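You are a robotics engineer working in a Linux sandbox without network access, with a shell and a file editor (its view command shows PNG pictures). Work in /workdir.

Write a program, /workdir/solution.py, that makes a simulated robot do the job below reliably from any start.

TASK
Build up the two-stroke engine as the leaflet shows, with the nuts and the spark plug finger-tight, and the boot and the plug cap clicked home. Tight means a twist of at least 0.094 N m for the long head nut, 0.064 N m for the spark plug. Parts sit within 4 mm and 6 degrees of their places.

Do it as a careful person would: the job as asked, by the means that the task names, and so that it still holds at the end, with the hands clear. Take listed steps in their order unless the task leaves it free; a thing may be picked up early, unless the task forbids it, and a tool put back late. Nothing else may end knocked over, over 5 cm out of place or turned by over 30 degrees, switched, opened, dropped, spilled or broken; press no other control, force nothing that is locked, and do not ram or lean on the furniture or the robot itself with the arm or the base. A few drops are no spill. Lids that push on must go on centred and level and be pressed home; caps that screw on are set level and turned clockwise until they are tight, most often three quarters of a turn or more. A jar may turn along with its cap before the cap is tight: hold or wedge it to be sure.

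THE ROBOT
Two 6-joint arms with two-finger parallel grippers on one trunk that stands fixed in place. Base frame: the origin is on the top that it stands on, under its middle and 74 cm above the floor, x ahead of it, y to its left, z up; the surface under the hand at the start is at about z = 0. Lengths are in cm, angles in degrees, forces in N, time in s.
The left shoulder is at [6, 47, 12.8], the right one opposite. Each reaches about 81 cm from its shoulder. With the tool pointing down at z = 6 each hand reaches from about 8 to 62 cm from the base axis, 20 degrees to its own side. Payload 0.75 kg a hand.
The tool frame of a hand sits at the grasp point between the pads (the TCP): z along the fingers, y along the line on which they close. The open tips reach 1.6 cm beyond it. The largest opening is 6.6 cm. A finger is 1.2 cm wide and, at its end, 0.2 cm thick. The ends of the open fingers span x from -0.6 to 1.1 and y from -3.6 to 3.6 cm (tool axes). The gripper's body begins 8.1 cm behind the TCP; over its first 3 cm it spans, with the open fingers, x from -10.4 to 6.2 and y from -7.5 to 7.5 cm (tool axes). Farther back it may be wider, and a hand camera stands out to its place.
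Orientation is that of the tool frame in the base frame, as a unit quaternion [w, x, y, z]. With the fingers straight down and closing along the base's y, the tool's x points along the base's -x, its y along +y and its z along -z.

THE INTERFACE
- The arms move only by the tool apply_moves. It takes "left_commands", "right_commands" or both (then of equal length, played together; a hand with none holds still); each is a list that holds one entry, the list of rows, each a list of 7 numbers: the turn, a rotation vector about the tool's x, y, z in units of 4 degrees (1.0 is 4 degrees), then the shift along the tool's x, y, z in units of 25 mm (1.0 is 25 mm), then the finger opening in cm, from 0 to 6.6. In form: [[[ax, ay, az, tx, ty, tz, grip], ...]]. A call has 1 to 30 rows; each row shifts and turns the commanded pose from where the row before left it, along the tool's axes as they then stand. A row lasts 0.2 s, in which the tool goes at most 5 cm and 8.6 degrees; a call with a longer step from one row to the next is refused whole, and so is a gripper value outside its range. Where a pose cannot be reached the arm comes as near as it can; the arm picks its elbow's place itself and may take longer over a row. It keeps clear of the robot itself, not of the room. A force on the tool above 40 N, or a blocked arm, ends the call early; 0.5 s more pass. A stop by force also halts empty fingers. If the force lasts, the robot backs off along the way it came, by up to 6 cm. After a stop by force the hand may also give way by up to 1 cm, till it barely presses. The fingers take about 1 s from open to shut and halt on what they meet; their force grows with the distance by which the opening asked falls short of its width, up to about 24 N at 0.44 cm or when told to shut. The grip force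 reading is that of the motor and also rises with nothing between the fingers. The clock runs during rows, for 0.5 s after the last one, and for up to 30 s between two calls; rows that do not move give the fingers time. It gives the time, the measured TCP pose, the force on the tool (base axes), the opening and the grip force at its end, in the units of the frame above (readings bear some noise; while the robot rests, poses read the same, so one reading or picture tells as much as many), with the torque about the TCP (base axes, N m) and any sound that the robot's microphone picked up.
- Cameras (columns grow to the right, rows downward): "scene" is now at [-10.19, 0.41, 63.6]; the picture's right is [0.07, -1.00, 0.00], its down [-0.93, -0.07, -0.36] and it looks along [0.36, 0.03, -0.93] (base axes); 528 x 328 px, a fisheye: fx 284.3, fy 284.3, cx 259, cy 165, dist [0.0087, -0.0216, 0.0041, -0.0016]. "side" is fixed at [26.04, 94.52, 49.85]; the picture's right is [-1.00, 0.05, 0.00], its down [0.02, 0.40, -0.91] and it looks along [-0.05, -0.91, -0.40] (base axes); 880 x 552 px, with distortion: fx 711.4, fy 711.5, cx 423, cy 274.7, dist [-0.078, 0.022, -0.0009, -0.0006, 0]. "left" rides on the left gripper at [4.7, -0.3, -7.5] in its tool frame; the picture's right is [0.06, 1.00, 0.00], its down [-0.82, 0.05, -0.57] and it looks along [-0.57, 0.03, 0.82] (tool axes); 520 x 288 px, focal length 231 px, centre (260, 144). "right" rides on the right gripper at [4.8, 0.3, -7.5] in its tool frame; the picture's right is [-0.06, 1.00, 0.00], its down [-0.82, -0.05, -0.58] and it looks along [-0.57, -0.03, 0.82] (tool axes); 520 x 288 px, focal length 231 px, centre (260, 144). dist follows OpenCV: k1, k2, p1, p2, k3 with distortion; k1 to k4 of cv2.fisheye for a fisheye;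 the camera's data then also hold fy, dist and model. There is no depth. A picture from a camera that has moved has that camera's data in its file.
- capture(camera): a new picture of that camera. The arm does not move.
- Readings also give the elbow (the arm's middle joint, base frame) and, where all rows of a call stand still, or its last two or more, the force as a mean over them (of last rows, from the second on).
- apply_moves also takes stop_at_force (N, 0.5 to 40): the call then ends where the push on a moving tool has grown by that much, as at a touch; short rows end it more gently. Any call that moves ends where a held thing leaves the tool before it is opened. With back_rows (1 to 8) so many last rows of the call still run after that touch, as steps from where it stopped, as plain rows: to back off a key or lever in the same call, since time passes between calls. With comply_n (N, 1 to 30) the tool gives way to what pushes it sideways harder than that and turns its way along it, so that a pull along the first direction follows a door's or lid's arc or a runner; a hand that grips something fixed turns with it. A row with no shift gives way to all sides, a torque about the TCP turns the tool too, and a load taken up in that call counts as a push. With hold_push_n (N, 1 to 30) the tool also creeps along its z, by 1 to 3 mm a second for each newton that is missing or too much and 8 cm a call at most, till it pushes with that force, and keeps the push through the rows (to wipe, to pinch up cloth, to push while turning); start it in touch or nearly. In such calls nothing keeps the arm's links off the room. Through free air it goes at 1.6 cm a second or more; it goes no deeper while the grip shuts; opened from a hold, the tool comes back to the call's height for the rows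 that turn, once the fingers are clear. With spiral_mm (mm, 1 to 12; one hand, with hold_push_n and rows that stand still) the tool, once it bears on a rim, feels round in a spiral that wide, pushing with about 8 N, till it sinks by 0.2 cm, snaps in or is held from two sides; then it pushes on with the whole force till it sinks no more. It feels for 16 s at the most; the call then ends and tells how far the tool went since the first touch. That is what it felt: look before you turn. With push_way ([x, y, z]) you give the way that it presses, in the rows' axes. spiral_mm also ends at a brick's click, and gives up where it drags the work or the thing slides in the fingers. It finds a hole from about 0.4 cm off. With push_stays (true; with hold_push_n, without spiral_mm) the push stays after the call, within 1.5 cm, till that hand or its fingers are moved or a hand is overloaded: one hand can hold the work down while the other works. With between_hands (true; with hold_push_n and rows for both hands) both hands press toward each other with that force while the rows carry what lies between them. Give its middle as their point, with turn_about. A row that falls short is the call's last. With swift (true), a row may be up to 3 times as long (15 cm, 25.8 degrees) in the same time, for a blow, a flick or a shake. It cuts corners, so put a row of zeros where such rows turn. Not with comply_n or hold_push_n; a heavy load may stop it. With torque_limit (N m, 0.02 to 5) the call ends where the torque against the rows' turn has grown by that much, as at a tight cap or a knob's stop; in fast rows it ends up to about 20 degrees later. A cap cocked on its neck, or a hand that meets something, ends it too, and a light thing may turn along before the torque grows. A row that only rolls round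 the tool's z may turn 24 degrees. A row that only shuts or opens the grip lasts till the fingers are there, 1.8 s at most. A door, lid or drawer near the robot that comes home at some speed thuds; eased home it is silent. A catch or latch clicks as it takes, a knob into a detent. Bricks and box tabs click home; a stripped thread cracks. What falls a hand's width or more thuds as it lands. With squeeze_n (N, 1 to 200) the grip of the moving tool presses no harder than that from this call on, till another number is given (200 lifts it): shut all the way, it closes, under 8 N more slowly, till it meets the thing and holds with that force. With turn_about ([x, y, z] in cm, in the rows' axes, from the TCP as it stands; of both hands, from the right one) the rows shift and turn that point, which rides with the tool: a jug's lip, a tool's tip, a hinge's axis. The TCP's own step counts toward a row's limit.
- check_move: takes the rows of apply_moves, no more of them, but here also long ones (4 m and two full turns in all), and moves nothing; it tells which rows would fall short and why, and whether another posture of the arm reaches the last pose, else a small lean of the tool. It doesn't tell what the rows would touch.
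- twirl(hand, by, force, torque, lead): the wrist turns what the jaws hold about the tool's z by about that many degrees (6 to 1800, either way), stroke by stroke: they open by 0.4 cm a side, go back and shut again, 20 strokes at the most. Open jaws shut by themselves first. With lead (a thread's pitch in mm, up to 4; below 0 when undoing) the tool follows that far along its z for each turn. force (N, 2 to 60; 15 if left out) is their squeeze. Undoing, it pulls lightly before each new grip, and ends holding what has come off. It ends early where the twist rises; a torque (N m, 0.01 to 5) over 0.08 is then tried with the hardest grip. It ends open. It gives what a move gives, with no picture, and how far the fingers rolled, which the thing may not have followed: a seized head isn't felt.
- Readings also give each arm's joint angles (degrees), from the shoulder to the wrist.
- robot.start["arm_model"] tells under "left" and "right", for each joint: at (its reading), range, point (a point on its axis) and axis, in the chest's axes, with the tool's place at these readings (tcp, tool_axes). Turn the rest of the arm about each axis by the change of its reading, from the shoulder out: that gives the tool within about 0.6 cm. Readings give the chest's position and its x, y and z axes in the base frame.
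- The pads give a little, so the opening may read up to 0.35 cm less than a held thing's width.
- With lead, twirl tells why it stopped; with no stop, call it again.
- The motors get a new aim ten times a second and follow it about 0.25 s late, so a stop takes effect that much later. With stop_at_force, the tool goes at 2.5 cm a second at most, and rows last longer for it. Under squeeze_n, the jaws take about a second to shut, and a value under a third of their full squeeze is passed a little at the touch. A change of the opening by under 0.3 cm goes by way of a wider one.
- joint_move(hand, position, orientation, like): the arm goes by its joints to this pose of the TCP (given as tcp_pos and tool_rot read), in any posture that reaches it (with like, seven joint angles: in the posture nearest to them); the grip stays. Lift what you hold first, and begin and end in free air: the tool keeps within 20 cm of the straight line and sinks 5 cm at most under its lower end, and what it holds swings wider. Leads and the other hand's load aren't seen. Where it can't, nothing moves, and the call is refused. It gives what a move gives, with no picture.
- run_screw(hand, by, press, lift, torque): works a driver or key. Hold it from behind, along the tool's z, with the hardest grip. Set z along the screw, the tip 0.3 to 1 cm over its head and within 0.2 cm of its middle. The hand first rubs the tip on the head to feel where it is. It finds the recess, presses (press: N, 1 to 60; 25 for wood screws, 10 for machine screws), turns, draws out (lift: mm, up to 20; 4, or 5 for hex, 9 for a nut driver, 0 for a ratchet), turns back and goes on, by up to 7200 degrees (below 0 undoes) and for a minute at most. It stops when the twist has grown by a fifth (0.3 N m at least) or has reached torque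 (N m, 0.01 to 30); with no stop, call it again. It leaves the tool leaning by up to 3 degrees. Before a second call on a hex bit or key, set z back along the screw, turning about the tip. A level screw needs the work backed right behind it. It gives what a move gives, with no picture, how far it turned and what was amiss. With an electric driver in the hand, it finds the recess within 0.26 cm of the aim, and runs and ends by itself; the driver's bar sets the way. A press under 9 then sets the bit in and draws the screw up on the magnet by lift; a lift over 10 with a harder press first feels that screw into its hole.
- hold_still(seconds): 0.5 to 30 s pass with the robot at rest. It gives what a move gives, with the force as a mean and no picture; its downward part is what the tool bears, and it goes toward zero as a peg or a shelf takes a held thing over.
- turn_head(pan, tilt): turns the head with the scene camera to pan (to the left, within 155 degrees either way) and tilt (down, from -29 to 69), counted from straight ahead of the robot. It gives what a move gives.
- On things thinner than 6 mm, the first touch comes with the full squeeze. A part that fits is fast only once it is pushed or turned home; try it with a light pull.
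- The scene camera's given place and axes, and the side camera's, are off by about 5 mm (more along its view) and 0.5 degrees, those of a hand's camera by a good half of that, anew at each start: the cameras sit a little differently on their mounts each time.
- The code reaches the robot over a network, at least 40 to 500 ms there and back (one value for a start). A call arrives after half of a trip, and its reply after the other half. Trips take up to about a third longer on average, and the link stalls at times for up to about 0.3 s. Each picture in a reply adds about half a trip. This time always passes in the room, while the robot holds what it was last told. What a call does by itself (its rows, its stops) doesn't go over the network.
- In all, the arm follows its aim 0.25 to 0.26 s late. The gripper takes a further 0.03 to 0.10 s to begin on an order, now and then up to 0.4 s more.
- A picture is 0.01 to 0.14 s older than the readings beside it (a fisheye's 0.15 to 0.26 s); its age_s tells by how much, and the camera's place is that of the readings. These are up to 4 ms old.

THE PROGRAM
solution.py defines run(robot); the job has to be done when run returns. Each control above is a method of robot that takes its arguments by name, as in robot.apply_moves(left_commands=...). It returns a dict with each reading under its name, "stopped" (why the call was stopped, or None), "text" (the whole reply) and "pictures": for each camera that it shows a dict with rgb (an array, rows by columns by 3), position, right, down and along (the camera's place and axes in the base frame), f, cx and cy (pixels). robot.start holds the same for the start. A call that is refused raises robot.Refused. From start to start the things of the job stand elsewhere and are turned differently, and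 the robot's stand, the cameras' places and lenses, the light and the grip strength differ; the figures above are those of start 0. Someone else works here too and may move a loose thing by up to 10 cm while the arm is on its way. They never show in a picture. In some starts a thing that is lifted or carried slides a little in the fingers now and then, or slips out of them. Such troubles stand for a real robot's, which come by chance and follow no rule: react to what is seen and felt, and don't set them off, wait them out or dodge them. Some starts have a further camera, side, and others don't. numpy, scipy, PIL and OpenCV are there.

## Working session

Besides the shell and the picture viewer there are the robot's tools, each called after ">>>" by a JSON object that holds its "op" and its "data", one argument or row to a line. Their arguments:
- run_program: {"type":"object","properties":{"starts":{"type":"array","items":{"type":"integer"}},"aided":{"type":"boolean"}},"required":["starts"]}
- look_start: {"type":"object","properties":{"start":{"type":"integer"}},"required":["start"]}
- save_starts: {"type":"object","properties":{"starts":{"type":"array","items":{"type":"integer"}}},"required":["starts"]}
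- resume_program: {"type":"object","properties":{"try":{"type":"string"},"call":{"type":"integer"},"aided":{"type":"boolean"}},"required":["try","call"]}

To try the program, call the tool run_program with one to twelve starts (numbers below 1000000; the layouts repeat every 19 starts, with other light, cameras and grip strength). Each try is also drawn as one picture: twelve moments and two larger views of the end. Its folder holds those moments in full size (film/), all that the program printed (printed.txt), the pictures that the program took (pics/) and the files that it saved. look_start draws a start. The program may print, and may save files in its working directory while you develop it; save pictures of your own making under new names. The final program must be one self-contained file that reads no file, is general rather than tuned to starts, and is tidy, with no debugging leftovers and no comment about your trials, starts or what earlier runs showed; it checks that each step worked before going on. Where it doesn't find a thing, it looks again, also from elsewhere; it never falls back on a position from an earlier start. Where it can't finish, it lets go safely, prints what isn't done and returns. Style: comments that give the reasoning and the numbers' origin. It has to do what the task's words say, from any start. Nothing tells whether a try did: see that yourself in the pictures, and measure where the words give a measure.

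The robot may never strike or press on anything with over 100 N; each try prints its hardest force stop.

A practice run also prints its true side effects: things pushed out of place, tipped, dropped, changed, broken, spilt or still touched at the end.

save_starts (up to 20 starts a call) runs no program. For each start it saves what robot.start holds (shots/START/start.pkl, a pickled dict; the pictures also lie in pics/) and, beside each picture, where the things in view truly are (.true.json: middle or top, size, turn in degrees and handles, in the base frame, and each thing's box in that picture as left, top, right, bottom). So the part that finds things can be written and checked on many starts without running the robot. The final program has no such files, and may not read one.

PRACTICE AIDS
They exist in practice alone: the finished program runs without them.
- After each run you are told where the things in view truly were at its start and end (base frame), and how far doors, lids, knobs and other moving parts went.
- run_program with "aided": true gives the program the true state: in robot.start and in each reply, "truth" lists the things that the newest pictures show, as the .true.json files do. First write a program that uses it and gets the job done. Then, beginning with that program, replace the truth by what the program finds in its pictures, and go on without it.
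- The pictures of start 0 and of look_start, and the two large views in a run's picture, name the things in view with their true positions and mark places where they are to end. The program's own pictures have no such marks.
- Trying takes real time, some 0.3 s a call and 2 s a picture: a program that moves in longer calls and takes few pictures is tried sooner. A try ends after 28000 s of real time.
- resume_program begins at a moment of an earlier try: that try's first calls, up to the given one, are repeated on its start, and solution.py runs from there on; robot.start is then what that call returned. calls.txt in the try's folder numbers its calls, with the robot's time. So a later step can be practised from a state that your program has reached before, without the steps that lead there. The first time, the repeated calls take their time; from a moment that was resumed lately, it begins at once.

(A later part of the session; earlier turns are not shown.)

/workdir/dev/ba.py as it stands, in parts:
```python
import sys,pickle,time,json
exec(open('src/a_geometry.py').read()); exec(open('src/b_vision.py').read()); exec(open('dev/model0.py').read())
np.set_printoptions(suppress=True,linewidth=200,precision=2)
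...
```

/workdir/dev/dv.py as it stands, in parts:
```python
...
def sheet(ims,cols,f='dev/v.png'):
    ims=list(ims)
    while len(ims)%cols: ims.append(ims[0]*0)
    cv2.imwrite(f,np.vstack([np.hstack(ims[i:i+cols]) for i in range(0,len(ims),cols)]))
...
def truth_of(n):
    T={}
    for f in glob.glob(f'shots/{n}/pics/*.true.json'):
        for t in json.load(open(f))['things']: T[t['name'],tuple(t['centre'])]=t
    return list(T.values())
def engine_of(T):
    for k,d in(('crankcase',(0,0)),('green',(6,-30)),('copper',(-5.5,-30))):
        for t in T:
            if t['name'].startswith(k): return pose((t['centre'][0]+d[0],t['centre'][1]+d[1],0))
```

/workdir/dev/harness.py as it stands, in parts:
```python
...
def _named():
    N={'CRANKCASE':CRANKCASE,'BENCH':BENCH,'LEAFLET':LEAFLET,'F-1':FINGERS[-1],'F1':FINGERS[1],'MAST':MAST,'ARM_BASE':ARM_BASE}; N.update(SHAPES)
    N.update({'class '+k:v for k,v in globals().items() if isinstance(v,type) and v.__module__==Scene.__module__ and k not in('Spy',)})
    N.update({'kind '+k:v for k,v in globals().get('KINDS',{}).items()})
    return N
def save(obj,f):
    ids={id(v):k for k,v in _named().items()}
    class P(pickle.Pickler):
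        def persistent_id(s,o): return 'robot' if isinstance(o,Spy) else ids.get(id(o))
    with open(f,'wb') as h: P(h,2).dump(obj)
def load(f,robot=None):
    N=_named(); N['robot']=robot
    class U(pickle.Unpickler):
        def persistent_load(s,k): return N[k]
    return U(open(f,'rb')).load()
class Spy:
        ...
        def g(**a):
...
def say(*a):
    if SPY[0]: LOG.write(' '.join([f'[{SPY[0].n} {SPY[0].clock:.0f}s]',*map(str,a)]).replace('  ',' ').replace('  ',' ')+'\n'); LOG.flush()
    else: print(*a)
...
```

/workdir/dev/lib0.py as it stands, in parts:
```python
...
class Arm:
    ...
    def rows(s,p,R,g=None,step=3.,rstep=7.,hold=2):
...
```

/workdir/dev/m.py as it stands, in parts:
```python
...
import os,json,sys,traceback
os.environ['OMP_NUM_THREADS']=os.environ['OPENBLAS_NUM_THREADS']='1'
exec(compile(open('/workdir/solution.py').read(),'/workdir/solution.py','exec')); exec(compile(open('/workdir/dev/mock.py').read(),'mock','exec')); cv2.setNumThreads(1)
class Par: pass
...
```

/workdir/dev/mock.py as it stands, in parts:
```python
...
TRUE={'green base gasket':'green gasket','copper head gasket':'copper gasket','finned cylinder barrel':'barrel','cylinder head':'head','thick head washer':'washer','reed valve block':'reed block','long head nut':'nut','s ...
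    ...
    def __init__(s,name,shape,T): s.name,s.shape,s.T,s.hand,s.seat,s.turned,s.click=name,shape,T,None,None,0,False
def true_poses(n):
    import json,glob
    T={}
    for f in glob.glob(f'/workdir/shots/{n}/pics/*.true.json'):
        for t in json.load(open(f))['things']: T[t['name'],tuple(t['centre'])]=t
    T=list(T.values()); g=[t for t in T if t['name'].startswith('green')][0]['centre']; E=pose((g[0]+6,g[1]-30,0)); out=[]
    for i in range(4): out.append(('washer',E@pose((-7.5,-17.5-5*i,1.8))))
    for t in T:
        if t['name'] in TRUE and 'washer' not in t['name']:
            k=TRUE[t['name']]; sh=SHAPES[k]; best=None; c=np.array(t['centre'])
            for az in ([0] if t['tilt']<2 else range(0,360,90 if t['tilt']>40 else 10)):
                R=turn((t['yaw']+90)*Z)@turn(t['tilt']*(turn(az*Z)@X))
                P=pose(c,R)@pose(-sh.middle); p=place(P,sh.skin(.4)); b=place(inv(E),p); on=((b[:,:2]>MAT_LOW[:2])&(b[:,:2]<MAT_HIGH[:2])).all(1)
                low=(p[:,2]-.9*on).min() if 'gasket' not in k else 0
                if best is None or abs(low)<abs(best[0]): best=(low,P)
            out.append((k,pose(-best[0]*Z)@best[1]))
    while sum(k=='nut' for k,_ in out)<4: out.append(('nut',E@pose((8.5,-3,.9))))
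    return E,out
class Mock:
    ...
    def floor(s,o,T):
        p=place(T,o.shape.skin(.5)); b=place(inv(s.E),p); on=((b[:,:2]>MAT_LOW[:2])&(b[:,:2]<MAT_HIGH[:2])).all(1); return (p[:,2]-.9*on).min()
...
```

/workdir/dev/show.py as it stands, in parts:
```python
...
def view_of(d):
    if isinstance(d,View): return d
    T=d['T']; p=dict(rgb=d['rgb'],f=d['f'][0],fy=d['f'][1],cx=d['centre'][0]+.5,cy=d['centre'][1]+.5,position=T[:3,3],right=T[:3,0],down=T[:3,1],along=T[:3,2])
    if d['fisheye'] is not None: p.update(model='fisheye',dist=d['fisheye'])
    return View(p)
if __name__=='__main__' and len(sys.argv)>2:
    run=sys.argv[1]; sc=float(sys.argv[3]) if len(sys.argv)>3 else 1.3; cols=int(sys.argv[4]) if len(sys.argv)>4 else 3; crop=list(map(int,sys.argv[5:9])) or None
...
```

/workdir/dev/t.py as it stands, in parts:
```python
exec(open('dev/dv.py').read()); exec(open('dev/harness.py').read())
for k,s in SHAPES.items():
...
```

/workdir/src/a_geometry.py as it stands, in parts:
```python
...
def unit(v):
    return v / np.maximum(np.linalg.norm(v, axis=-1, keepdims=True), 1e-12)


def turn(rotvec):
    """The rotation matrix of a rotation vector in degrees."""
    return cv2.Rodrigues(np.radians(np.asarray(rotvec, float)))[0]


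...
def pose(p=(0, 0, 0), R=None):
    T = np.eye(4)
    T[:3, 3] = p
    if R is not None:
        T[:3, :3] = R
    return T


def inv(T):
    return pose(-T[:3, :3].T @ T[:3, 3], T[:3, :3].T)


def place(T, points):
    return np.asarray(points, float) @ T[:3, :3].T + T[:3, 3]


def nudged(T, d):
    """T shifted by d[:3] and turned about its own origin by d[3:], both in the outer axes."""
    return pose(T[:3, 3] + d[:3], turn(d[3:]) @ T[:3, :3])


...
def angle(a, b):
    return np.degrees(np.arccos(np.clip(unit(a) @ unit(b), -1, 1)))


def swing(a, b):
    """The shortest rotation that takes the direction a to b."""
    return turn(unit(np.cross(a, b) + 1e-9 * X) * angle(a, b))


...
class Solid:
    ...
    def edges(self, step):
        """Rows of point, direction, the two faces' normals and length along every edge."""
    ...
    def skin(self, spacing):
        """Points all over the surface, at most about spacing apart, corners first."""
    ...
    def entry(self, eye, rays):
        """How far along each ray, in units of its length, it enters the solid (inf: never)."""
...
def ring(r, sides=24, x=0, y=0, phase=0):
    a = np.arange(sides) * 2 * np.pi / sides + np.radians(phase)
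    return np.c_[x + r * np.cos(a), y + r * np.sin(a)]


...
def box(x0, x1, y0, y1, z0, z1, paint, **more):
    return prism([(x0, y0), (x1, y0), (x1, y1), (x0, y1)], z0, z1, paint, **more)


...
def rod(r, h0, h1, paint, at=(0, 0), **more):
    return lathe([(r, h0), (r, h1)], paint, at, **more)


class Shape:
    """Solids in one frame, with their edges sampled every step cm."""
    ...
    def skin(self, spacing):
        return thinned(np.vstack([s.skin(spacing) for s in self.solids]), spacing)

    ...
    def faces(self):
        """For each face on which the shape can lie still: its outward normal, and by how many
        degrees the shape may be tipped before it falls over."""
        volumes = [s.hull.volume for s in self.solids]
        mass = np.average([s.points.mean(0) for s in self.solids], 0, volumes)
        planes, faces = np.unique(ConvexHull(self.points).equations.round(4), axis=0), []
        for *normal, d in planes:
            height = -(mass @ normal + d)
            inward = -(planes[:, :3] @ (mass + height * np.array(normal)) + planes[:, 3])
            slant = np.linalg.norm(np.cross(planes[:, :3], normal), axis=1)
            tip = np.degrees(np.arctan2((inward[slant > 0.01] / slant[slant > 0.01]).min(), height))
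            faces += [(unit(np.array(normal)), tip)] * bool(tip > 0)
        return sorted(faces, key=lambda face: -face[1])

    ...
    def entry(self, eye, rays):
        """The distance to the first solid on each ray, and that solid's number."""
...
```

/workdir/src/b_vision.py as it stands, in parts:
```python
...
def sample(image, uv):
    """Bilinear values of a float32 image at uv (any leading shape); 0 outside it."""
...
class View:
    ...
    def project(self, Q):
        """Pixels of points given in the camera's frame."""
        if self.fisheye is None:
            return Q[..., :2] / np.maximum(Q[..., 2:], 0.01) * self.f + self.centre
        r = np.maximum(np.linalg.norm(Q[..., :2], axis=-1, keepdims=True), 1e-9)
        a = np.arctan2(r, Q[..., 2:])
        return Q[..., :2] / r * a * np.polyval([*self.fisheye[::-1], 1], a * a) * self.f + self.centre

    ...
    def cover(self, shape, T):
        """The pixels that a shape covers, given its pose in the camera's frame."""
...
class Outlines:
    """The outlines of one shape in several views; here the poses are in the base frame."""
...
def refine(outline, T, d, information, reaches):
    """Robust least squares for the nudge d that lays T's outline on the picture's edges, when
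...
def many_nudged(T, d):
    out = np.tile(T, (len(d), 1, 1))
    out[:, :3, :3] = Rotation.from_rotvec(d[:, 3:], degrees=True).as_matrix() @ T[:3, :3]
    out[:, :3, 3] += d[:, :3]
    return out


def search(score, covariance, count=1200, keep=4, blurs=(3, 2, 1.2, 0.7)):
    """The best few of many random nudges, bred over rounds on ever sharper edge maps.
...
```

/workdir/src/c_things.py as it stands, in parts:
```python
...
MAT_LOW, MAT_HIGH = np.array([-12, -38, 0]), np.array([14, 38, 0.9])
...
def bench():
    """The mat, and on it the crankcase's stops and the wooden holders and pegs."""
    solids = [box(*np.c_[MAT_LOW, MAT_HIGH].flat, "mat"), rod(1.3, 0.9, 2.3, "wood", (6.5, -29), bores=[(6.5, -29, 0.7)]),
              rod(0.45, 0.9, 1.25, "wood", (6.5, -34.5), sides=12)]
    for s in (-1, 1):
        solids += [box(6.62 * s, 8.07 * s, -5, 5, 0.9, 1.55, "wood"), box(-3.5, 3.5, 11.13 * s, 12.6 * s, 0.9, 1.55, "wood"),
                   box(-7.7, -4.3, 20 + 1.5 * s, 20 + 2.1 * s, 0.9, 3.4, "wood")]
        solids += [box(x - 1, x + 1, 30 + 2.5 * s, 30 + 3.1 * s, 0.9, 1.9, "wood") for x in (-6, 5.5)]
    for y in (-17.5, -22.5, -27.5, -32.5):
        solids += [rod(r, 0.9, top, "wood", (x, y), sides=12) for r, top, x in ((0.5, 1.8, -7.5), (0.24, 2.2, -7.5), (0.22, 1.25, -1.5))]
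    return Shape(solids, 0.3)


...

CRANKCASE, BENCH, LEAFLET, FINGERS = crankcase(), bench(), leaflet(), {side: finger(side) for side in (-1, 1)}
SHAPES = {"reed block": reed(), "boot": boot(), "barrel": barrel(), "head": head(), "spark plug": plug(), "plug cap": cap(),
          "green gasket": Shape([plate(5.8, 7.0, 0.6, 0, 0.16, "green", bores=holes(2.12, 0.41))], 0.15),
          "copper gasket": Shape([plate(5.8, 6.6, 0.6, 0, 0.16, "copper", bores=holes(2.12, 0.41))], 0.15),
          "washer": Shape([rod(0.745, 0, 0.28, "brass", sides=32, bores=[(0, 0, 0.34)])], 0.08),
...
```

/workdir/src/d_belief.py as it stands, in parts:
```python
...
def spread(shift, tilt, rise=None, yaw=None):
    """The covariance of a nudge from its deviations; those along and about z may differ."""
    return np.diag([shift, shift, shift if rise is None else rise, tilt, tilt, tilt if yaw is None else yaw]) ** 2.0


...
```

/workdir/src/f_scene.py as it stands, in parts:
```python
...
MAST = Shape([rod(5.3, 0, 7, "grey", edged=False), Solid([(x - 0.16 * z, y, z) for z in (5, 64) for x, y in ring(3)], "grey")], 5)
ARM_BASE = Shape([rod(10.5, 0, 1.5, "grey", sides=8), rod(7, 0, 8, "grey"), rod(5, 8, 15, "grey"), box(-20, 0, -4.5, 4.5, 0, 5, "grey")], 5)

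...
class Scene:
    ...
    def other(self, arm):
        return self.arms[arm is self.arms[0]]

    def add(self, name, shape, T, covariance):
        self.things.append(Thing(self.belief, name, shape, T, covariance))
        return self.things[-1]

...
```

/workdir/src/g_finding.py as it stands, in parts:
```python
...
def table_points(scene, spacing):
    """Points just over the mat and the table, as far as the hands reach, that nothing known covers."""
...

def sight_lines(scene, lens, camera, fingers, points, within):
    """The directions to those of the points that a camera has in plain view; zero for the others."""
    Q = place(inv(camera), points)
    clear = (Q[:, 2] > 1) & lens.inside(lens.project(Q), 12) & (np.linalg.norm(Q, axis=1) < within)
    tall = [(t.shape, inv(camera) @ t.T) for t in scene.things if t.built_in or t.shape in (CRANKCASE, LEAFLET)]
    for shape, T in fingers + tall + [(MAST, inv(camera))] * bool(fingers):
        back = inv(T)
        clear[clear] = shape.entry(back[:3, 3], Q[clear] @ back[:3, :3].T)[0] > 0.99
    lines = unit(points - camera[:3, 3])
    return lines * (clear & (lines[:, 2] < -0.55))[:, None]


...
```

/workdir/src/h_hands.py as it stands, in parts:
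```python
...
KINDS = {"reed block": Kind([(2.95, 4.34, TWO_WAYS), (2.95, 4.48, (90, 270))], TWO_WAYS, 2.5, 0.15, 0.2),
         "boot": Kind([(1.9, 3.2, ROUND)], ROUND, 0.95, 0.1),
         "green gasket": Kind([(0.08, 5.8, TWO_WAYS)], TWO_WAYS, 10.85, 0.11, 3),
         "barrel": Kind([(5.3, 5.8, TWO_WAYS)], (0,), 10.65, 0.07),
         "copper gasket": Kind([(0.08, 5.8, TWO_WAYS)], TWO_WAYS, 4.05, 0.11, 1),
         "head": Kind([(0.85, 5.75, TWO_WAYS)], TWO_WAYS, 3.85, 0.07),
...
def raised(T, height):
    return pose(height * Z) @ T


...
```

View /workdir/dev/v.png

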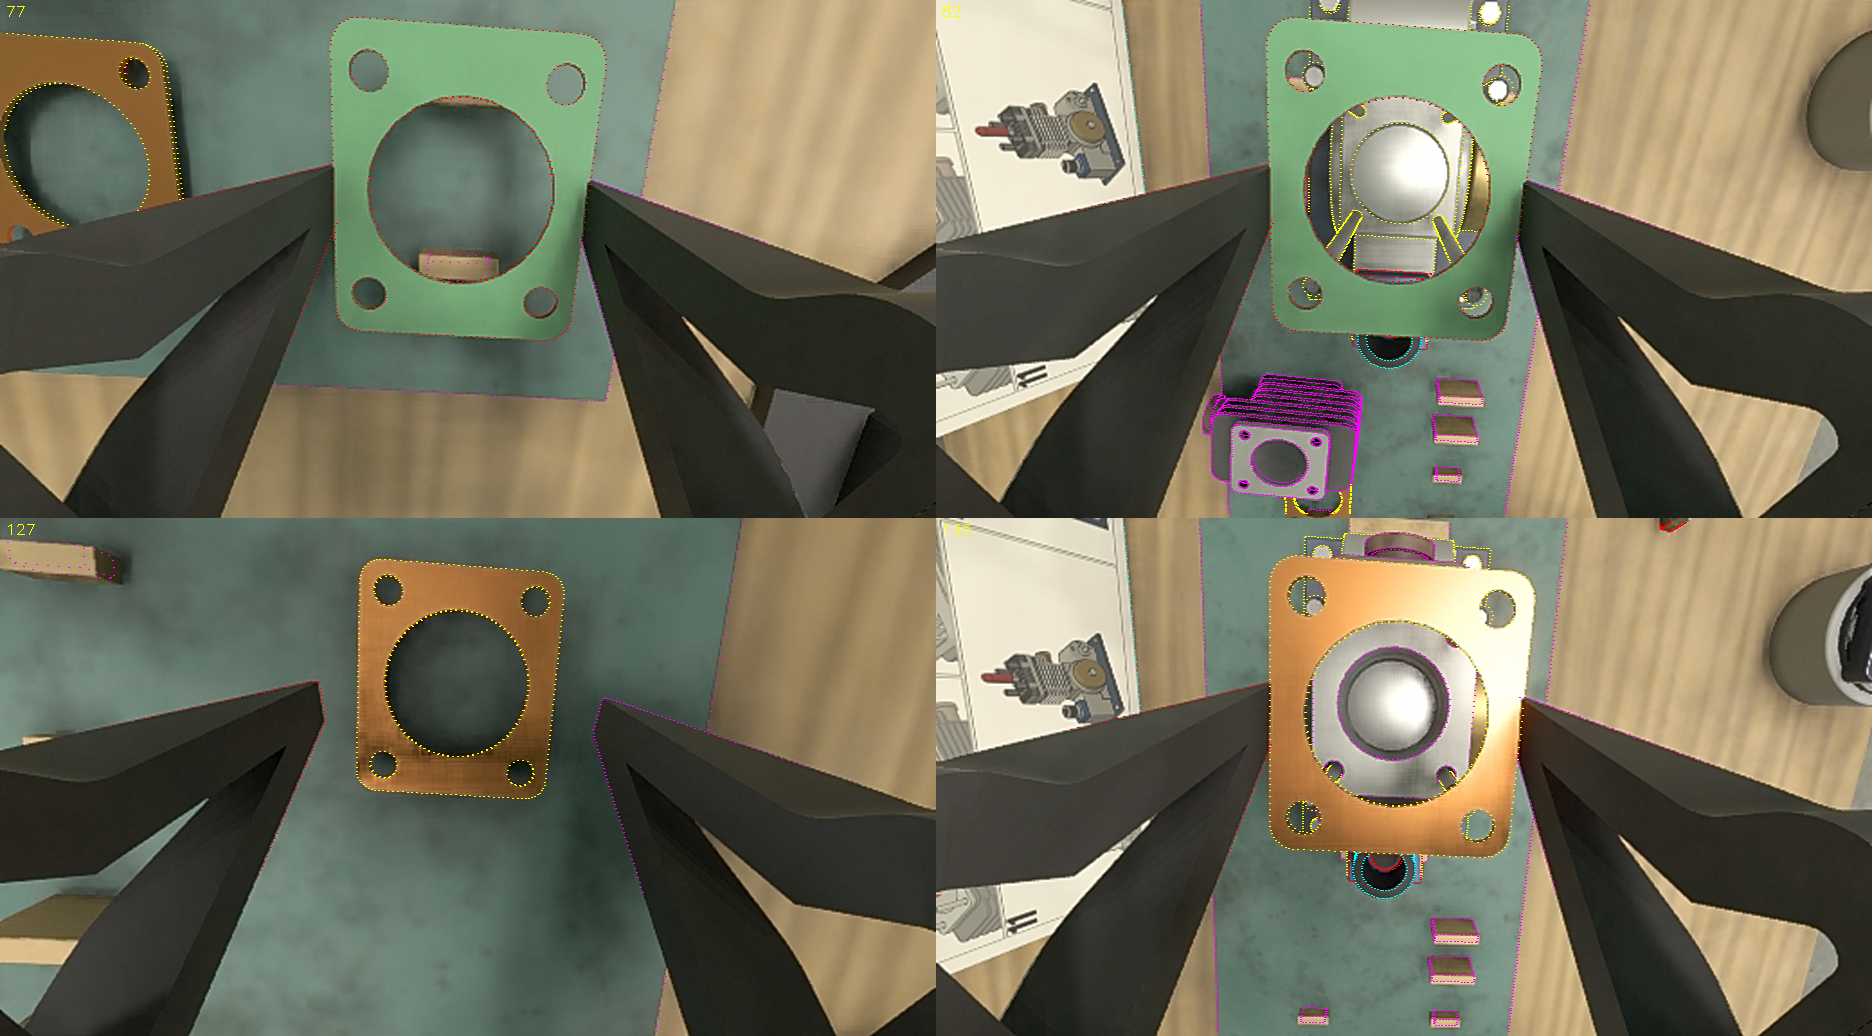

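```bash
cd /workdir; python - <<'EOF'
s=open('src/c_things.py').read()
s=s.replace('box(x - 1, x + 1, 30 + 2.5 * s, 30 + 3.1 * s,','box(x - 1.05, x + 1.05, 30 + 2.4 * s, 30 + 3.2 * s,')
s=s.replace('''CRANKCASE, BENCH, LEAFLET, FINGERS =''','''TABLE = np.array([39, 59])    # how far the table surely goes on from the engine
CRANKCASE, BENCH, LEAFLET, FINGERS =''')
s=s.replace('''SHAPES = {"reed block"''','''HOLDERS = Shape(BENCH.solids[1:], 5)
SHAPES = {"reed block"''')
open('src/c_things.py','w').write(s)
s=open('src/a_geometry.py').read()
s=s.replace("np.average([s.points.mean(0) for s in self.solids], 0, volumes)","np.average([(s.low + s.high) / 2 for s in self.solids], 0, volumes)")
open('src/a_geometry.py','w').write(s)
s=open('dev/harness.py').read()
s=s.replace("'MAST':MAST,","'MAST':MAST,'HOLDERS':HOLDERS,")
open('dev/harness.py','w').write(s)
EOF
cat > src/h_parts.py <<'EOF'


# ======================================================================================
# Finding the parts: whatever differs in colour from the table and the mat is tried against
# each part's silhouettes in each way that it can lie, and the best are fitted by their edges.
# ======================================================================================

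# The shares of red, green and blue in each paint.
PAINTS = {"grey": (0.34, 0.34, 0.32), "blue": (0.2, 0.3, 0.5), "red": (0.66, 0.17, 0.17),
          "green": (0.28, 0.45, 0.27), "copper": (0.53, 0.31, 0.16), "brass": (0.45, 0.38, 0.17)}


@functools.cache
def ways_to_lie(name):
    """The distinct rotations, but for a turn about the vertical, in which a part can lie, each
    with the degrees that it takes to tip it over. Standing as in the engine comes first."""
    faces = []
    for normal, tip in sorted(SHAPES[name].faces(), key=lambda face: face[0][2] > -0.999):
        if tip > 3 and all(angle(turn(yaw * Z) @ normal, other) > 12 for other, _ in faces for yaw in KINDS[name].turns):
            faces.append((normal, tip))
    return [(swing(normal, -Z), tip) for normal, tip in faces]


def lying(scene, shape, R, at):
    """The pose in which a shape turned by R has its middle over at and touches the mat or table."""
    T = pose(at, R) @ pose(-shape.middle)
    return raised(T, scene.floor(at) - place(T, shape.points)[:, 2].min())


class Finder:
    """Looks for parts in some views, where they show things that aren't known yet."""

    def __init__(self, scene, views):
        self.scene, self.views, self.hue, self.odd = scene, views, {}, {}
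        for view in views:
            view.T = scene.bench.T @ view.on_bench
            rgb = cv2.GaussianBlur(view.rgb.astype(np.float32), (0, 0), 0.8) + 4
            self.hue[view] = rgb / rgb.sum(2, keepdims=True)
            self.odd[view] = self.oddness(view, rgb.sum(2))
            for shape, T in view.fingers:
                self.odd[view] *= 1 - cv2.dilate(view.cover(shape, T), None, iterations=3)
        self.explain(HOLDERS, scene.bench.T)
        self.explain(MAST, np.eye(4))
        for arm in scene.arms:
            self.explain(ARM_BASE, pose(arm.shoulder * (1, 1, 0)))
        for thing in scene.things:
            if thing is not scene.bench:
                self.explain(thing.shape, thing.T)

    def oddness(self, view, light):
        """For each pixel: 1 where it is unlike the mat or table that it should show, -1 where it
        is like it, and 0 where there is no telling. Each picture gives its own usual colours."""
        rays = view.rays(np.stack(np.meshgrid(*map(np.arange, view.size)), -1)) @ view.on_bench[:3, :3].T
        low, high = (view.on_bench[:2, 3] + rays[..., :2] * (view.on_bench[2, 3] - z) / np.maximum(-rays[..., 2:], 1e-3)
                     for z in (0, MAT_HIGH[2]))
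        on_mat = [((p > MAT_LOW[:2]) & (p < MAT_HIGH[:2])).all(-1) for p in (low, high)]
        odd = np.zeros(light.shape, np.float32)
        for area in (on_mat[1], (np.abs(low) < TABLE).all(-1) & ~on_mat[0] & ~on_mat[1]):
            area = cv2.erode(area.astype(np.uint8), None, iterations=2) > 0
            hue = self.hue[view][area]
            # The fingers and the engine may fill most of the area, but they are grey.
            coloured = np.linalg.norm(hue - 1 / 3, axis=1) > 0.05
            if coloured.sum() > 500:
                usual, bright = np.median(hue[coloured], 0), np.median(light[area][coloured])
                away = np.linalg.norm(hue - usual, axis=1) / np.linalg.norm(usual - 1 / 3)
                # Wood grain and stains stray by a third of the way to grey; shadows take half the light.
                odd[area] = np.maximum((away - 0.45) / 0.15, (0.4 - light[area] / bright) / 0.1).clip(-1, 1)
        return odd

    def explain(self, shape, T):
        for view in self.views:
            if shape is not MAST or view.fingers:
                self.odd[view] *= 1 - cv2.dilate(view.cover(shape, inv(view.T) @ T), None, iterations=2)

    def seeds(self, odd, radius, count):
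        """Places where all views agree that there is something about so big."""
        spacing = 0.4
        p = table_points(self.scene, spacing)[0]
        shape, filled = (len(np.unique(p[:, 0])), -1), 0
        for height in (0, 0.7, 1.4):
            votes = np.zeros((2, len(p)))
            for view in self.views:
                Q = place(inv(view.T), p + height * Z)
                vote = sample(odd[view], view.project(Q))[:, 0] * (Q[:, 2] > 1) * np.minimum(1, 40 / np.linalg.norm(Q, axis=1))
                votes += vote.clip(0), -vote.clip(None, 0)
            filled = filled + np.clip((votes[0] - 1.5 * votes[1] - 0.6) / (votes.sum(0) + 0.5), 0, 1)
        filled = cv2.GaussianBlur(filled.reshape(shape), (0, 0), 0.35 * radius / spacing)
        peaks = (filled == cv2.dilate(filled, None, iterations=int(0.8 * radius / spacing) + 1)) & (filled > 0.15)
        return p[peaks.ravel()][np.argsort(-filled[peaks])[:count]]

    def best_views(self, at, radius):
        """Up to five views that show the place large and from different sides."""
        points, merit, chosen = at + np.array([(x, y, 0.5) for x, y in ring(radius / 2, 8)]), {}, []
        for view in self.views:
            lines = sight_lines(self.scene, view, view.T, view.fingers, points, 90, 0.35)
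            merit[view] = lines.any(1).mean() ** 2 / np.linalg.norm(at - view.T[:3, 3])
        while len(chosen) < 5 and max(merit.values()) > 0.004:
            chosen.append(max(merit, key=merit.get))
            for view in merit:
                merit[view] *= min(1, 0.4 + angle(view.T[:3, 3] - at, chosen[-1].T[:3, 3] - at) / 40) * (view not in chosen)
        return chosen

    def silhouettes(self, name, odd, at, views):
        """Poses near at, one for each way to lie and turn, with the cm2 of odd pixels that each accounts for."""
        shape, half, poses = SHAPES[name], 14, []
        for R, _ in ways_to_lie(name):
            yaws = range(0, 360 // len(KINDS[name].turns) if abs(R[2, 2]) > 0.999 else 360, 15)
            poses += [lying(self.scene, shape, turn(yaw * Z) @ R, at) for yaw in yaws]
        steps = np.linspace(-1, 1, 11) * (0.5 * shape.radius + 0.3)
        shifts = np.array([(x, y, self.scene.floor(at + (x, y, 0)) - self.scene.floor(at)) for x in steps for y in steps])
        areas = np.zeros((len(poses), len(shifts)))
        for view in views:
            # A small copy of the view, in which the part spans about 2 * half pixels.
            C, middle = inv(view.T), at + 0.6 * shape.radius * Z
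            centre, distance = view.project(place(C, middle)), np.linalg.norm(place(C, middle))
            cell = 1.25 * shape.radius / half * view.f[0] / place(C, middle)[2]
            grid = np.stack(np.meshgrid(*[np.arange(-2 * half, 2 * half + 1)] * 2), -1)
            patch = sample(cv2.GaussianBlur(odd[view], (0, 0), 0.4 * cell), centre + cell * grid)[..., 0]
            moved = (view.project(place(C, middle + shifts)) - centre) / cell + half
            for area, T in zip(areas, poses):
                mask = np.zeros((2 * half + 1,) * 2, np.float32)
                for solid in shape.solids:
                    corners = (view.project(place(C @ T, solid.points)) - centre) / cell + half
                    cv2.fillConvexPoly(mask, cv2.convexHull(np.int32(8 * corners)), 1, shift=3)
                area += sample(cv2.matchTemplate(patch, mask, cv2.TM_CCORR), moved)[:, 0] * (cell * distance / view.f[0]) ** 2
        return sorted(((area.max() / len(views), pose(shifts[area.argmax()]) @ T) for area, T in zip(areas, poses)),
                      key=lambda entry: -entry[0])

    def fit(self, shape, T, views):
        """Fit a shape by its edges, starting from T. Returns the share of them found, and the pose."""
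        scene, points = self.scene, place(T, shape.skin(0.5))
        others = [(t.shape, t.T) for t in scene.things if t is not scene.bench
                  and np.linalg.norm(t.middle - T[:3, 3]) < 2 * t.shape.radius + 6] + [(HOLDERS, scene.bench.T)]
        # On the mat's edge, or against something else, a part may be tilted.
        uneven = np.ptp([scene.floor(points + d) for d in 0.8 * np.array([X, -X, Y, -Y])]) > 0 or any(
            cKDTree(place(To, other.skin(0.5))).query(points)[0].min() < 0.6 for other, To in others)
        doubt = spread(0.25 + 0.05 * shape.radius, 9 if uneven else 1.5, 0.5 if uneven else 0.1, 8)
        # The shape turns about its middle, not about its origin.
        lever = np.eye(6)
        lever[:3, 3:] = np.radians(np.cross(np.eye(3), T[:3, :3] @ shape.middle))
        doubt = lever @ doubt @ lever.T
        rough, information = Outlines(views, shape, T, others, 70), np.linalg.inv(doubt)
        starts = search(lambda d, blur: rough.score(many_nudged(T, d), blur), doubt, 1200 if uneven else 400, 2, (2, 1.2, 0.7))
        fine = Outlines(views, shape, nudged(T, starts[0]), others, 250)
        fits = [nudged(T, refine(fine, T, d, information, (2, 1.5))[0]) for d in starts]
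        return max(((float(fine.score(fit, 0.7)), fit) for fit in fits), key=lambda entry: entry[0])

    def find(self, name, count=1):
        """Up to so many parts of that name, which are added to the scene."""
        shape, odd, found = SHAPES[name], {}, []
        for view in self.views:
            gaps = {paint: np.linalg.norm(self.hue[view] - np.float32(hue), axis=2) for paint, hue in PAINTS.items()}
            alike = gaps[shape.solids[0].paint] < np.min(list(gaps.values()), 0) + 0.06
            odd[view] = np.where(alike, self.odd[view], -np.abs(self.odd[view]) * np.float32(0.5))
        for at in self.seeds(odd, shape.radius, count + 3):
            views = self.best_views(at, shape.radius)
            if len(views) < 2:
                continue
            poses = self.silhouettes(name, odd, at, views)
            say('  seed',name,at,len(views),[(round(a,1),round(T[2,2],2)) for a,T in poses[:4]])
            if poses[0][0] < 0.12 * shape.radius ** 2:
                continue
            tried = []
            for area, T in poses:
                if len(tried) < 5 and area > 0.6 * poses[0][0] and all(
                        np.abs(T[:3, :3] - other[:3, :3]).max() > 0.4 for _, other, _ in tried):
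                    score, fit = self.fit(shape, T, views)
                    tried.append((score + 0.15 * area / poses[0][0] + 0.05 * fit[2, 2] - 0.2, T, fit))
            say('     ',[(round(a,2),round(T[2,2],2)) for a,_,T in tried])
            found.append(max(tried, key=lambda entry: entry[0])[::2])
        things = []
        for score, T in sorted(found, key=lambda entry: -entry[0])[:count]:
            if score > 0.15:
                things.append(self.scene.add(name, shape, T, spread(0.2, 3, 0.2, 4))); things[-1].score=score
                self.explain(shape, T)
        return things
EOF
git init -q . 2>/dev/null; mv src/h_hands.py src/i_hands.py
python - <<'EOF'
s=open('/workdir/src/g_finding.py').read()
s=s.replace("def sight_lines(scene, lens, camera, fingers, points, within):","def sight_lines(scene, lens, camera, fingers, points, within, steep=0.55):").replace("lines[:, 2] < -0.55","lines[:, 2] < -steep")
open('/workdir/src/g_finding.py','w').write(s)
EOF
cat > dev/tf.py <<'EOF'
import os
os.environ['OMP_NUM_THREADS']=os.environ['OPENBLAS_NUM_THREADS']='1'
exec(open('dev/dv.py').read()); exec(open('dev/harness.py').read()); exec(open('dev/mock.py').read().replace("true_poses","true_poses")); cv2.setNumThreads(1)
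if 'q' in sys.argv[2:]: say=lambda *a:None
for n in map(int,sys.argv[1].split(',')):
    S,views=load(f'runs/014_start{n}/ck_survey.pkl'); t0=time.time(); F=Finder(S,views); E=engine_of(truth_of(n%19)); tr=truth_of(n%19); out=[]
    KIT=[('green gasket',(-6,30,1.9)),('copper gasket',(5.5,30,1.9))]+[('washer',(-7.5,-17.5-5*i,1.8)) for i in range(4)]
    for k,p in KIT:
        t=S.add(k,SHAPES[k],S.bench.T@pose(p),spread(.1,1)); F.explain(t.shape,t.T)
    print('start',n,'prep',round(time.time()-t0,1),'bench err',S.bench.T[:3,3]-E[:3,3])
    for k,c in(('barrel',1),('head',1),('reed block',1),('plug cap',1),('boot',1),('spark plug',1),('nut',4)):
        t1=time.time(); got=F.find(k,c)
        for t in got:
            m=place(E@inv(S.bench.T),t.middle); c_=min((x for x in tr if TRUE.get(x['name'])==k),key=lambda x:np.linalg.norm(x['centre']-m))
            d=np.linalg.norm(m-c_['centre']); tilt=angle(t.T[:3,2],Z); bad=d>.6 or abs(tilt-c_['tilt'])>7
            print(f"   {'BAD ' if bad else ''}{k} s={t.score:.2f} d={d:.2f} tilt {tilt:.0f}/{c_['tilt']:.0f} yaw {np.degrees(np.arctan2(t.T[1,0],t.T[0,0]))-90:.0f}/{c_['yaw']:.0f} at {m} {time.time()-t1:.1f}s") if bad or 'q' not in sys.argv[2:] else out.append(f'{k[:4]} {t.score:.2f}/{d:.2f}')
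        if len(got)<c: print('   MISSING',k,c-len(got))
    print('  ',' '.join(out),'time',round(time.time()-t0,1),flush=True); save((S,views),f'/tmp/found{n}.pkl')
EOF
python dev/tf.py 32
```

```text
start 32 prep 1.8 bench err [ 0.36 -0.22 -0.02]
  seed barrel [48.8  12.8   1.38] 5 [(np.float64(51.7), np.float64(-1.0)), (np.float64(51.5), np.float64(0.0)), (np.float64(50.8), np.float64(-1.0)), (np.float64(50.7), np.float64(0.0))]
      [(np.float64(0.22), np.float64(-1.0)), (np.float64(0.09), np.float64(-0.59)), (np.float64(0.13), np.float64(0.59)), (np.float64(0.47), np.float64(1.0)), (np.float64(0.41), np.float64(1.0))]
  seed barrel [ 40.4  -41.2    0.48] 3 [(np.float64(18.9), np.float64(0.0)), (np.float64(18.6), np.float64(1.0)), (np.float64(18.4), np.float64(0.0)), (np.float64(18.1), np.float64(-1.0))]
      [(np.float64(0.03), np.float64(0.02)), (np.float64(0.22), np.float64(1.0)), (np.float64(0.11), np.float64(-1.0)), (np.float64(-0.08), np.float64(-0.03)), (np.float64(0.05), np.float64(0.02))]
  seed barrel [14.   18.8   0.48] 5 [(np.float64(-52.5), np.float64(0.0)), (np.float64(-53.4), np.float64(0.0)), (np.float64(-54.5), np.float64(0.0)), (np.float64(-55.2), np.float64(0.0))]
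  seed barrel [ 54.4  -23.2    0.48] 5 [(np.float64(-27.4), np.float64(1.0)), (np.float64(-27.6), np.float64(0.0)), (np.float64(-27.7), np.float64(0.0)), (np.float64(-27.9), np.float64(-1.0))]
   barrel s=0.47 d=0.19 tilt 2/0 yaw -68/-68 at [48.14 11.52  4.26] 5.8s
  seed head [ 40.4  -41.2    0.48] 3 [(np.float64(29.2), np.float64(1.0)), (np.float64(29.2), np.float64(-1.0)), (np.float64(26.3), np.float64(-1.0)), (np.float64(26.3), np.float64(1.0))]
      [(np.float64(0.38), np.float64(1.0)), (np.float64(0.17), np.float64(-1.0)), (np.float64(0.16), np.float64(-1.0)), (np.float64(0.36), np.float64(1.0))]
  seed head [14.4  18.4   0.48] 5 [(np.float64(-40.9), np.float64(-1.0)), (np.float64(-41.3), np.float64(-1.0)), (np.float64(-42.3), np.float64(1.0)), (np.float64(-42.8), np.float64(1.0))]
  seed head [ 54.4  -23.2    0.48] 5 [(np.float64(-26.5), np.float64(-1.0)), (np.float64(-27.0), np.float64(-1.0)), (np.float64(-27.2), np.float64(1.0)), (np.float64(-27.3), np.float64(1.0))]
   head s=0.38 d=0.13 tilt 0/0 yaw -99/81 at [ 40.51 -40.42   1.34] 2.5s
  seed reed block [25.2  23.6   1.38] 5 [(np.float64(18.4), np.float64(1.0)), (np.float64(18.3), np.float64(1.0)), (np.float64(18.2), np.float64(1.0)), (np.float64(18.0), np.float64(-0.74))]
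      [(np.float64(0.6), np.float64(1.0)), (np.float64(0.62), np.float64(1.0)), (np.float64(0.24), np.float64(-0.52)), (np.float64(0.18), np.float64(-0.8)), (np.float64(0.18), np.float64(-0.59))]
   reed block s=0.62 d=0.02 tilt 1/0 yaw 21/21 at [24.5  23.39  3.28] 3.1s
  seed plug cap [24.4  -4.8   1.38] 5 [(np.float64(1.8), np.float64(-1.0)), (np.float64(1.8), np.float64(1.0)), (np.float64(-0.2), np.float64(0.0)), (np.float64(-0.3), np.float64(0.0))]
      [(np.float64(0.57), np.float64(-1.0)), (np.float64(0.7), np.float64(1.0))]
   plug cap s=0.70 d=0.05 tilt 0/0 yaw -94/-109 at [24.17 -4.5   3.64] 1.8s
  seed boot [14.4  18.4   0.48] 5 [(np.float64(10.0), np.float64(-0.04)), (np.float64(10.0), np.float64(1.0)), (np.float64(9.9), np.float64(-1.0)), (np.float64(9.8), np.float64(-0.04))]
      [(np.float64(0.3), np.float64(-0.01)), (np.float64(0.76), np.float64(1.0)), (np.float64(0.51), np.float64(-1.0)), (np.float64(0.35), np.float64(-0.03)), (np.float64(0.25), np.float64(-0.04))]
  seed boot [ 53.6  -23.6    0.48] 5 [(np.float64(-4.2), np.float64(-0.04)), (np.float64(-4.2), np.float64(-0.04)), (np.float64(-4.3), np.float64(-0.04)), (np.float64(-4.4), np.float64(-0.04))]
  seed boot [20.8  -9.2   0.48] 5 [(np.float64(-5.7), np.float64(-0.04)), (np.float64(-5.8), np.float64(-0.04)), (np.float64(-5.9), np.float64(-0.04)), (np.float64(-6.1), np.float64(-0.04))]
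  seed boot [16.   42.8   0.48] 4 [(np.float64(0.9), np.float64(-0.04)), (np.float64(0.8), np.float64(-0.04)), (np.float64(0.8), np.float64(1.0)), (np.float64(0.8), np.float64(-0.04))]
   boot s=0.76 d=0.08 tilt 1/0 yaw -92/34 at [13.85 18.43  1.59] 2.7s
  seed spark plug [ 54.   -23.6    0.48] 5 [(np.float64(3.5), np.float64(-0.09)), (np.float64(2.2), np.float64(-0.09)), (np.float64(2.0), np.float64(-0.09)), (np.float64(1.9), np.float64(-0.09))]
      [(np.float64(0.18), np.float64(-0.07)), (np.float64(0.05), np.float64(-0.09))]
  seed spark plug [20.8  -9.2   0.48] 5 [(np.float64(-2.2), np.float64(-0.09)), (np.float64(-2.3), np.float64(-0.09)), (np.float64(-2.4), np.float64(-0.09)), (np.float64(-2.5), np.float64(-0.09))]
  seed spark plug [16.   42.8   0.48] 4 [(np.float64(0.8), np.float64(-0.09)), (np.float64(0.8), np.float64(-0.09)), (np.float64(0.7), np.float64(-0.09)), (np.float64(0.7), np.float64(-0.09))]
   spark plug s=0.18 d=0.12 tilt 94/95 yaw 13/-80 at [ 54.78 -22.88   0.76] 2.2s
  seed nut [20.8  -9.2   0.48] 5 [(np.float64(2.5), np.float64(0.0)), (np.float64(2.4), np.float64(0.0)), (np.float64(2.4), np.float64(0.0)), (np.float64(2.4), np.float64(0.0))]
      [(np.float64(0.4), np.float64(0.04)), (np.float64(0.4), np.float64(-0.03)), (np.float64(0.39), np.float64(-0.04)), (np.float64(0.38), np.float64(0.01)), (np.float64(-0.05), np.float64(-1.0))]
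  seed nut [ 21.2  -12.8    0.48] 5 [(np.float64(0.1), np.float64(-1.0)), (np.float64(0.1), np.float64(1.0)), (np.float64(-0.0), np.float64(-1.0)), (np.float64(-0.0), np.float64(-1.0))]
  seed nut [ 16.   -50.8    0.48] 4 [(np.float64(0.7), np.float64(0.0)), (np.float64(0.7), np.float64(0.0)), (np.float64(0.7), np.float64(0.0)), (np.float64(0.7), np.float64(0.0))]
      [(np.float64(0.07), np.float64(-0.0)), (np.float64(-0.0), np.float64(-0.0)), (np.float64(0.01), np.float64(1.0)), (np.float64(0.03), np.float64(-0.0)), (np.float64(-0.1), np.float64(-1.0))]
  seed nut [16.   42.8   0.48] 4 [(np.float64(1.2), np.float64(0.0)), (np.float64(1.2), np.float64(0.0)), (np.float64(1.1), np.float64(0.0)), (np.float64(1.1), np.float64(0.0))]
      [(np.float64(0.07), np.float64(0.0)), (np.float64(0.07), np.float64(-0.0)), (np.float64(0.07), np.float64(0.0)), (np.float64(0.05), np.float64(0.0)), (np.float64(-0.08), np.float64(-0.0))]
  seed nut [ 44.8  -22.4    1.38] 5 [(np.float64(0.1), np.float64(1.0)), (np.float64(0.0), np.float64(-1.0)), (np.float64(-0.0), np.float64(1.0)), (np.float64(-0.1), np.float64(1.0))]
  seed nut [  6.   -18.8    0.48] 5 [(np.float64(-1.1), np.float64(1.0)), (np.float64(-1.1), np.float64(-1.0)), (np.float64(-1.1), np.float64(1.0)), (np.float64(-1.1), np.float64(-1.0))]
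  seed nut [ 16.   -43.2    0.48] 4 [(np.float64(0.4), np.float64(0.0)), (np.float64(0.4), np.float64(0.0)), (np.float64(0.4), np.float64(0.0)), (np.float64(0.4), np.float64(0.0))]
      [(np.float64(-0.01), np.float64(-0.0)), (np.float64(0.04), np.float64(-0.0)), (np.float64(0.05), np.float64(-0.0)), (np.float64(0.03), np.float64(-0.0)), (np.float64(0.02), np.float64(1.0))]
   nut s=0.40 d=0.07 tilt 92/90 yaw -183/-90 at [20.62 -9.13  0.64] 4.6s
   MISSING nut 3
    time 24.6
```

```bash
cd /workdir; python - <<'EOF'
s=open('/workdir/src/f_scene.py').read()
s=s.replace('rod(10.5, 0, 1.5, "grey", sides=8)','rod(11.4, 0, 1.5, "grey", sides=8, phase=22.5)')
open('/workdir/src/f_scene.py','w').write(s)
EOF
cat > dev/t.py <<'EOF'
exec(open('dev/dv.py').read()); exec(open('dev/harness.py').read()); rows=[]
for n in map(int,sys.argv[1].split(',')):
    S,views=load(f'runs/014_start{n}/ck_survey.pkl'); F=Finder(S,views); tr=truth_of(n%19); E=engine_of(tr)
    for t in tr:
        if sys.argv[2] not in t['name']: continue
        at=place(S.bench.T@inv(E),t['centre']); ims=[]
        for v in F.best_views(at-Z,1.5):
            Q=place(inv(v.T),at); c=v.project(Q); g=c+np.stack(np.meshgrid(*[np.linspace(-1,1,96)]*2),-1)*float(sys.argv[3])*v.f[0]/Q[2]
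            im=sample(v.rgb.astype(np.float32),g)[:,:,::-1]; o=sample(F.odd[v],g)*127+128; ims+=[im,np.repeat(o,3,2)]
        while len(ims)<10: ims.append(np.zeros((96,96,3)))
        rows.append(np.hstack(ims).astype(np.uint8))
sheet(rows,2)
EOF
python dev/t.py 32,22,20,25,29,36 nut 2.5
```

```text
(no output)
```

View /workdir/dev/v.png

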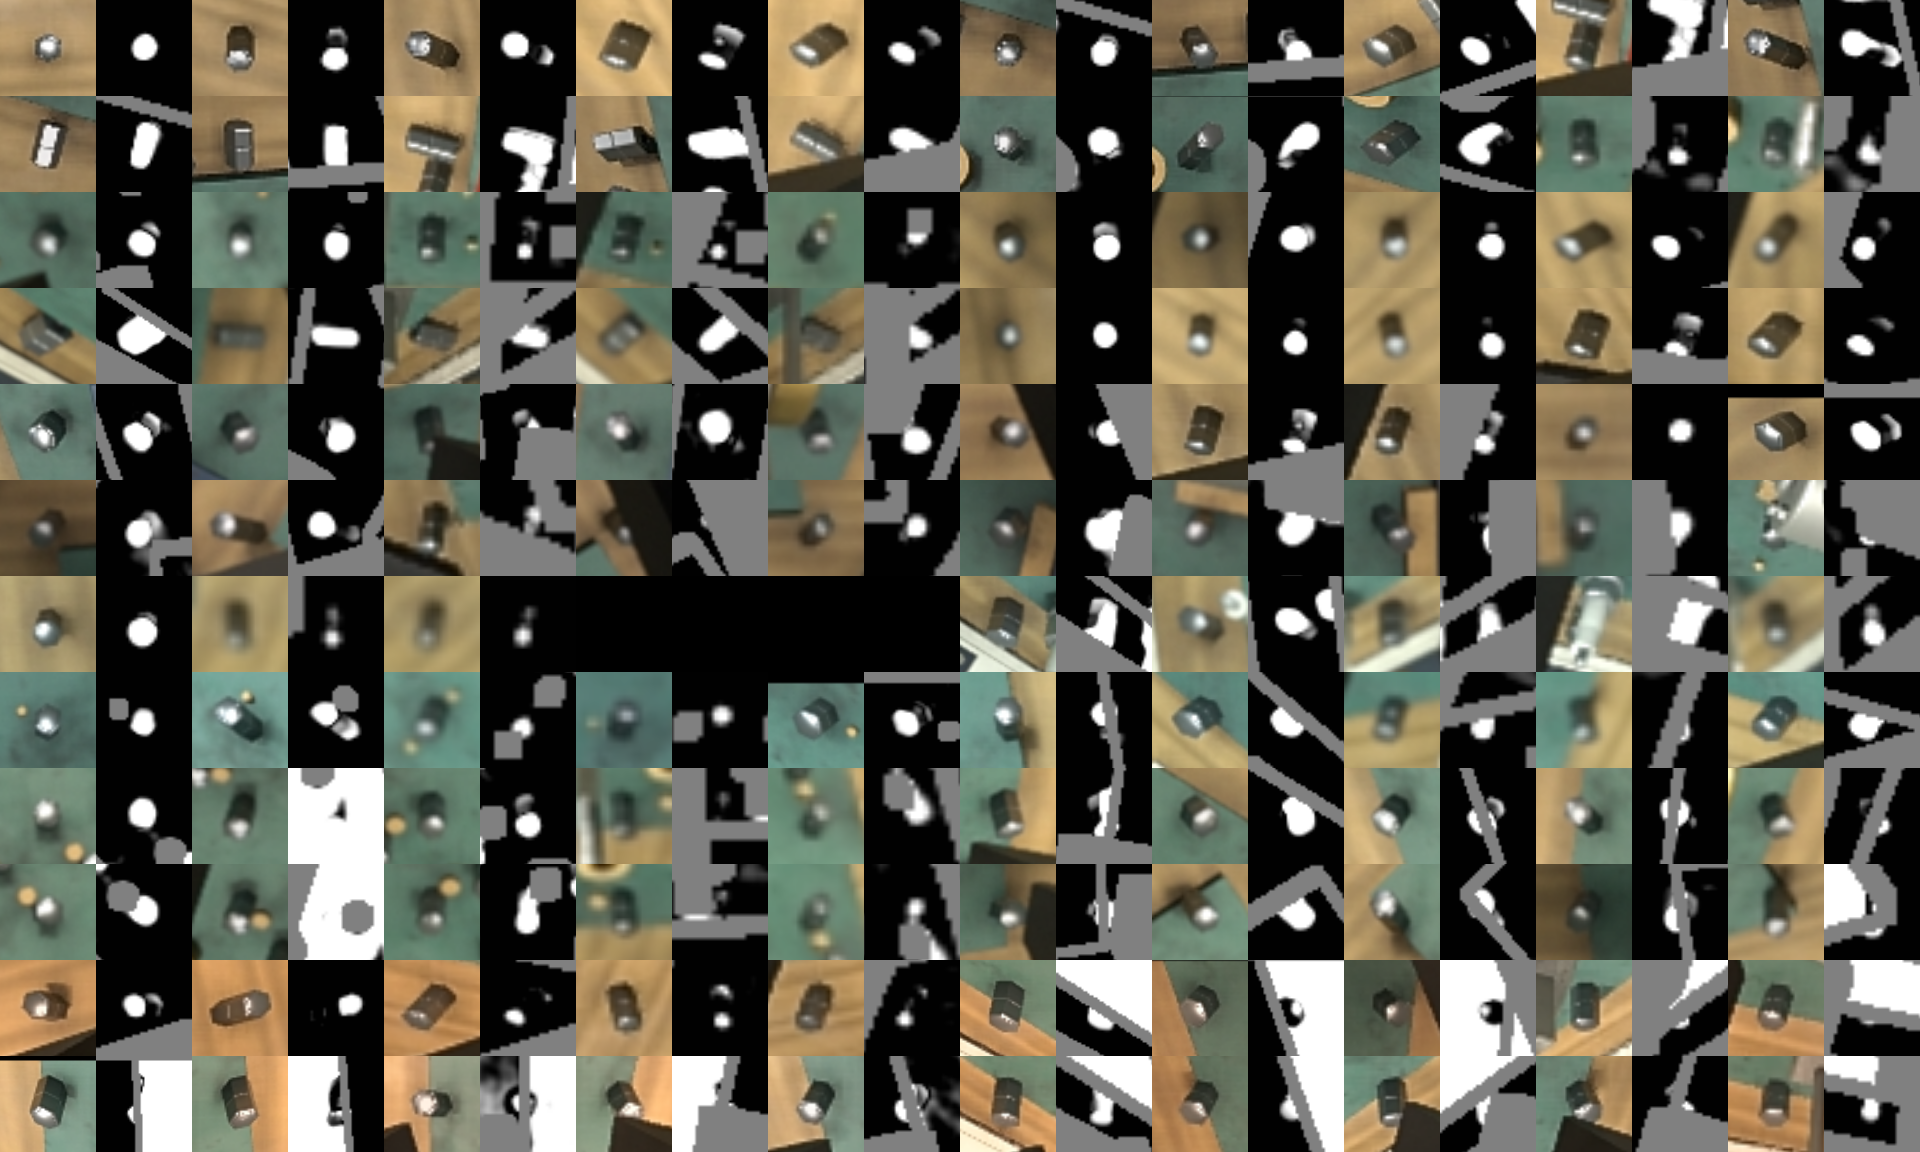

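```bash
cd /workdir; cat > dev/t2.py <<'EOF'
exec(open('dev/dv.py').read()); exec(open('dev/harness.py').read())
name=sys.argv[1]; C=[]
for run in sys.argv[2].split(','):
  for f in glob.glob(f'runs/{run}/dbg/post*.pkl'):
    d=load(f)
    for sh,T in d['items']:
        if sh is SHAPES[name]:
            m=place(T,sh.middle); a=angle(T[:3,2],m); a=min(a,180-a)
            if m[2]>3 and abs(m[0]/m[2])<1 and -.55<m[1]/m[2]<.1 and a>float(sys.argv[3]): C.append((m[2],f,T))
C.sort(key=lambda c:c[0]); ims=[]
for z,f,T in C[:16]:
    v=load(f.replace('post','pre'))[4]
    if not isinstance(v,View):
        exec(open('dev/show.py').read().split('if __name__')[0].split('\n',2)[2]); v=view_of(v)
    sh=SHAPES[name]; c=v.project(place(T,sh.middle)); r=sh.radius*1.3*v.f[0]/z; g=c+np.stack(np.meshgrid(*[np.linspace(-1,1,300)]*2),-1)*r
    im=(255*(cv2.remap(v.rgb,g.astype(np.float32),None,cv2.INTER_CUBIC)[:,:,::-1]/255)**.7).astype(np.uint8).copy()
    for h in np.arange(0,sh.high[2]+.1,.5):
        e=inv(T)[:3,3]; p=np.r_[unit(e[:2])*sh.high[1]*.9,h]; u=((v.project(place(T,p))-c)/r+1)*149.5; cv2.circle(im,tuple(map(int,u)),2,(0,0,255),-1)
    cv2.putText(im,f.split('/')[1][:11]+' '+f.split('post')[1][:-4]+' %.0f'%z,(3,14),0,.45,(0,255,255),1); ims.append(im)
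sheet(ims,6)
EOF
python dev/t2.py nut 009_start2,009_start5,009_start8,009_start12,013_start8 30
```

```text
(no output)
```

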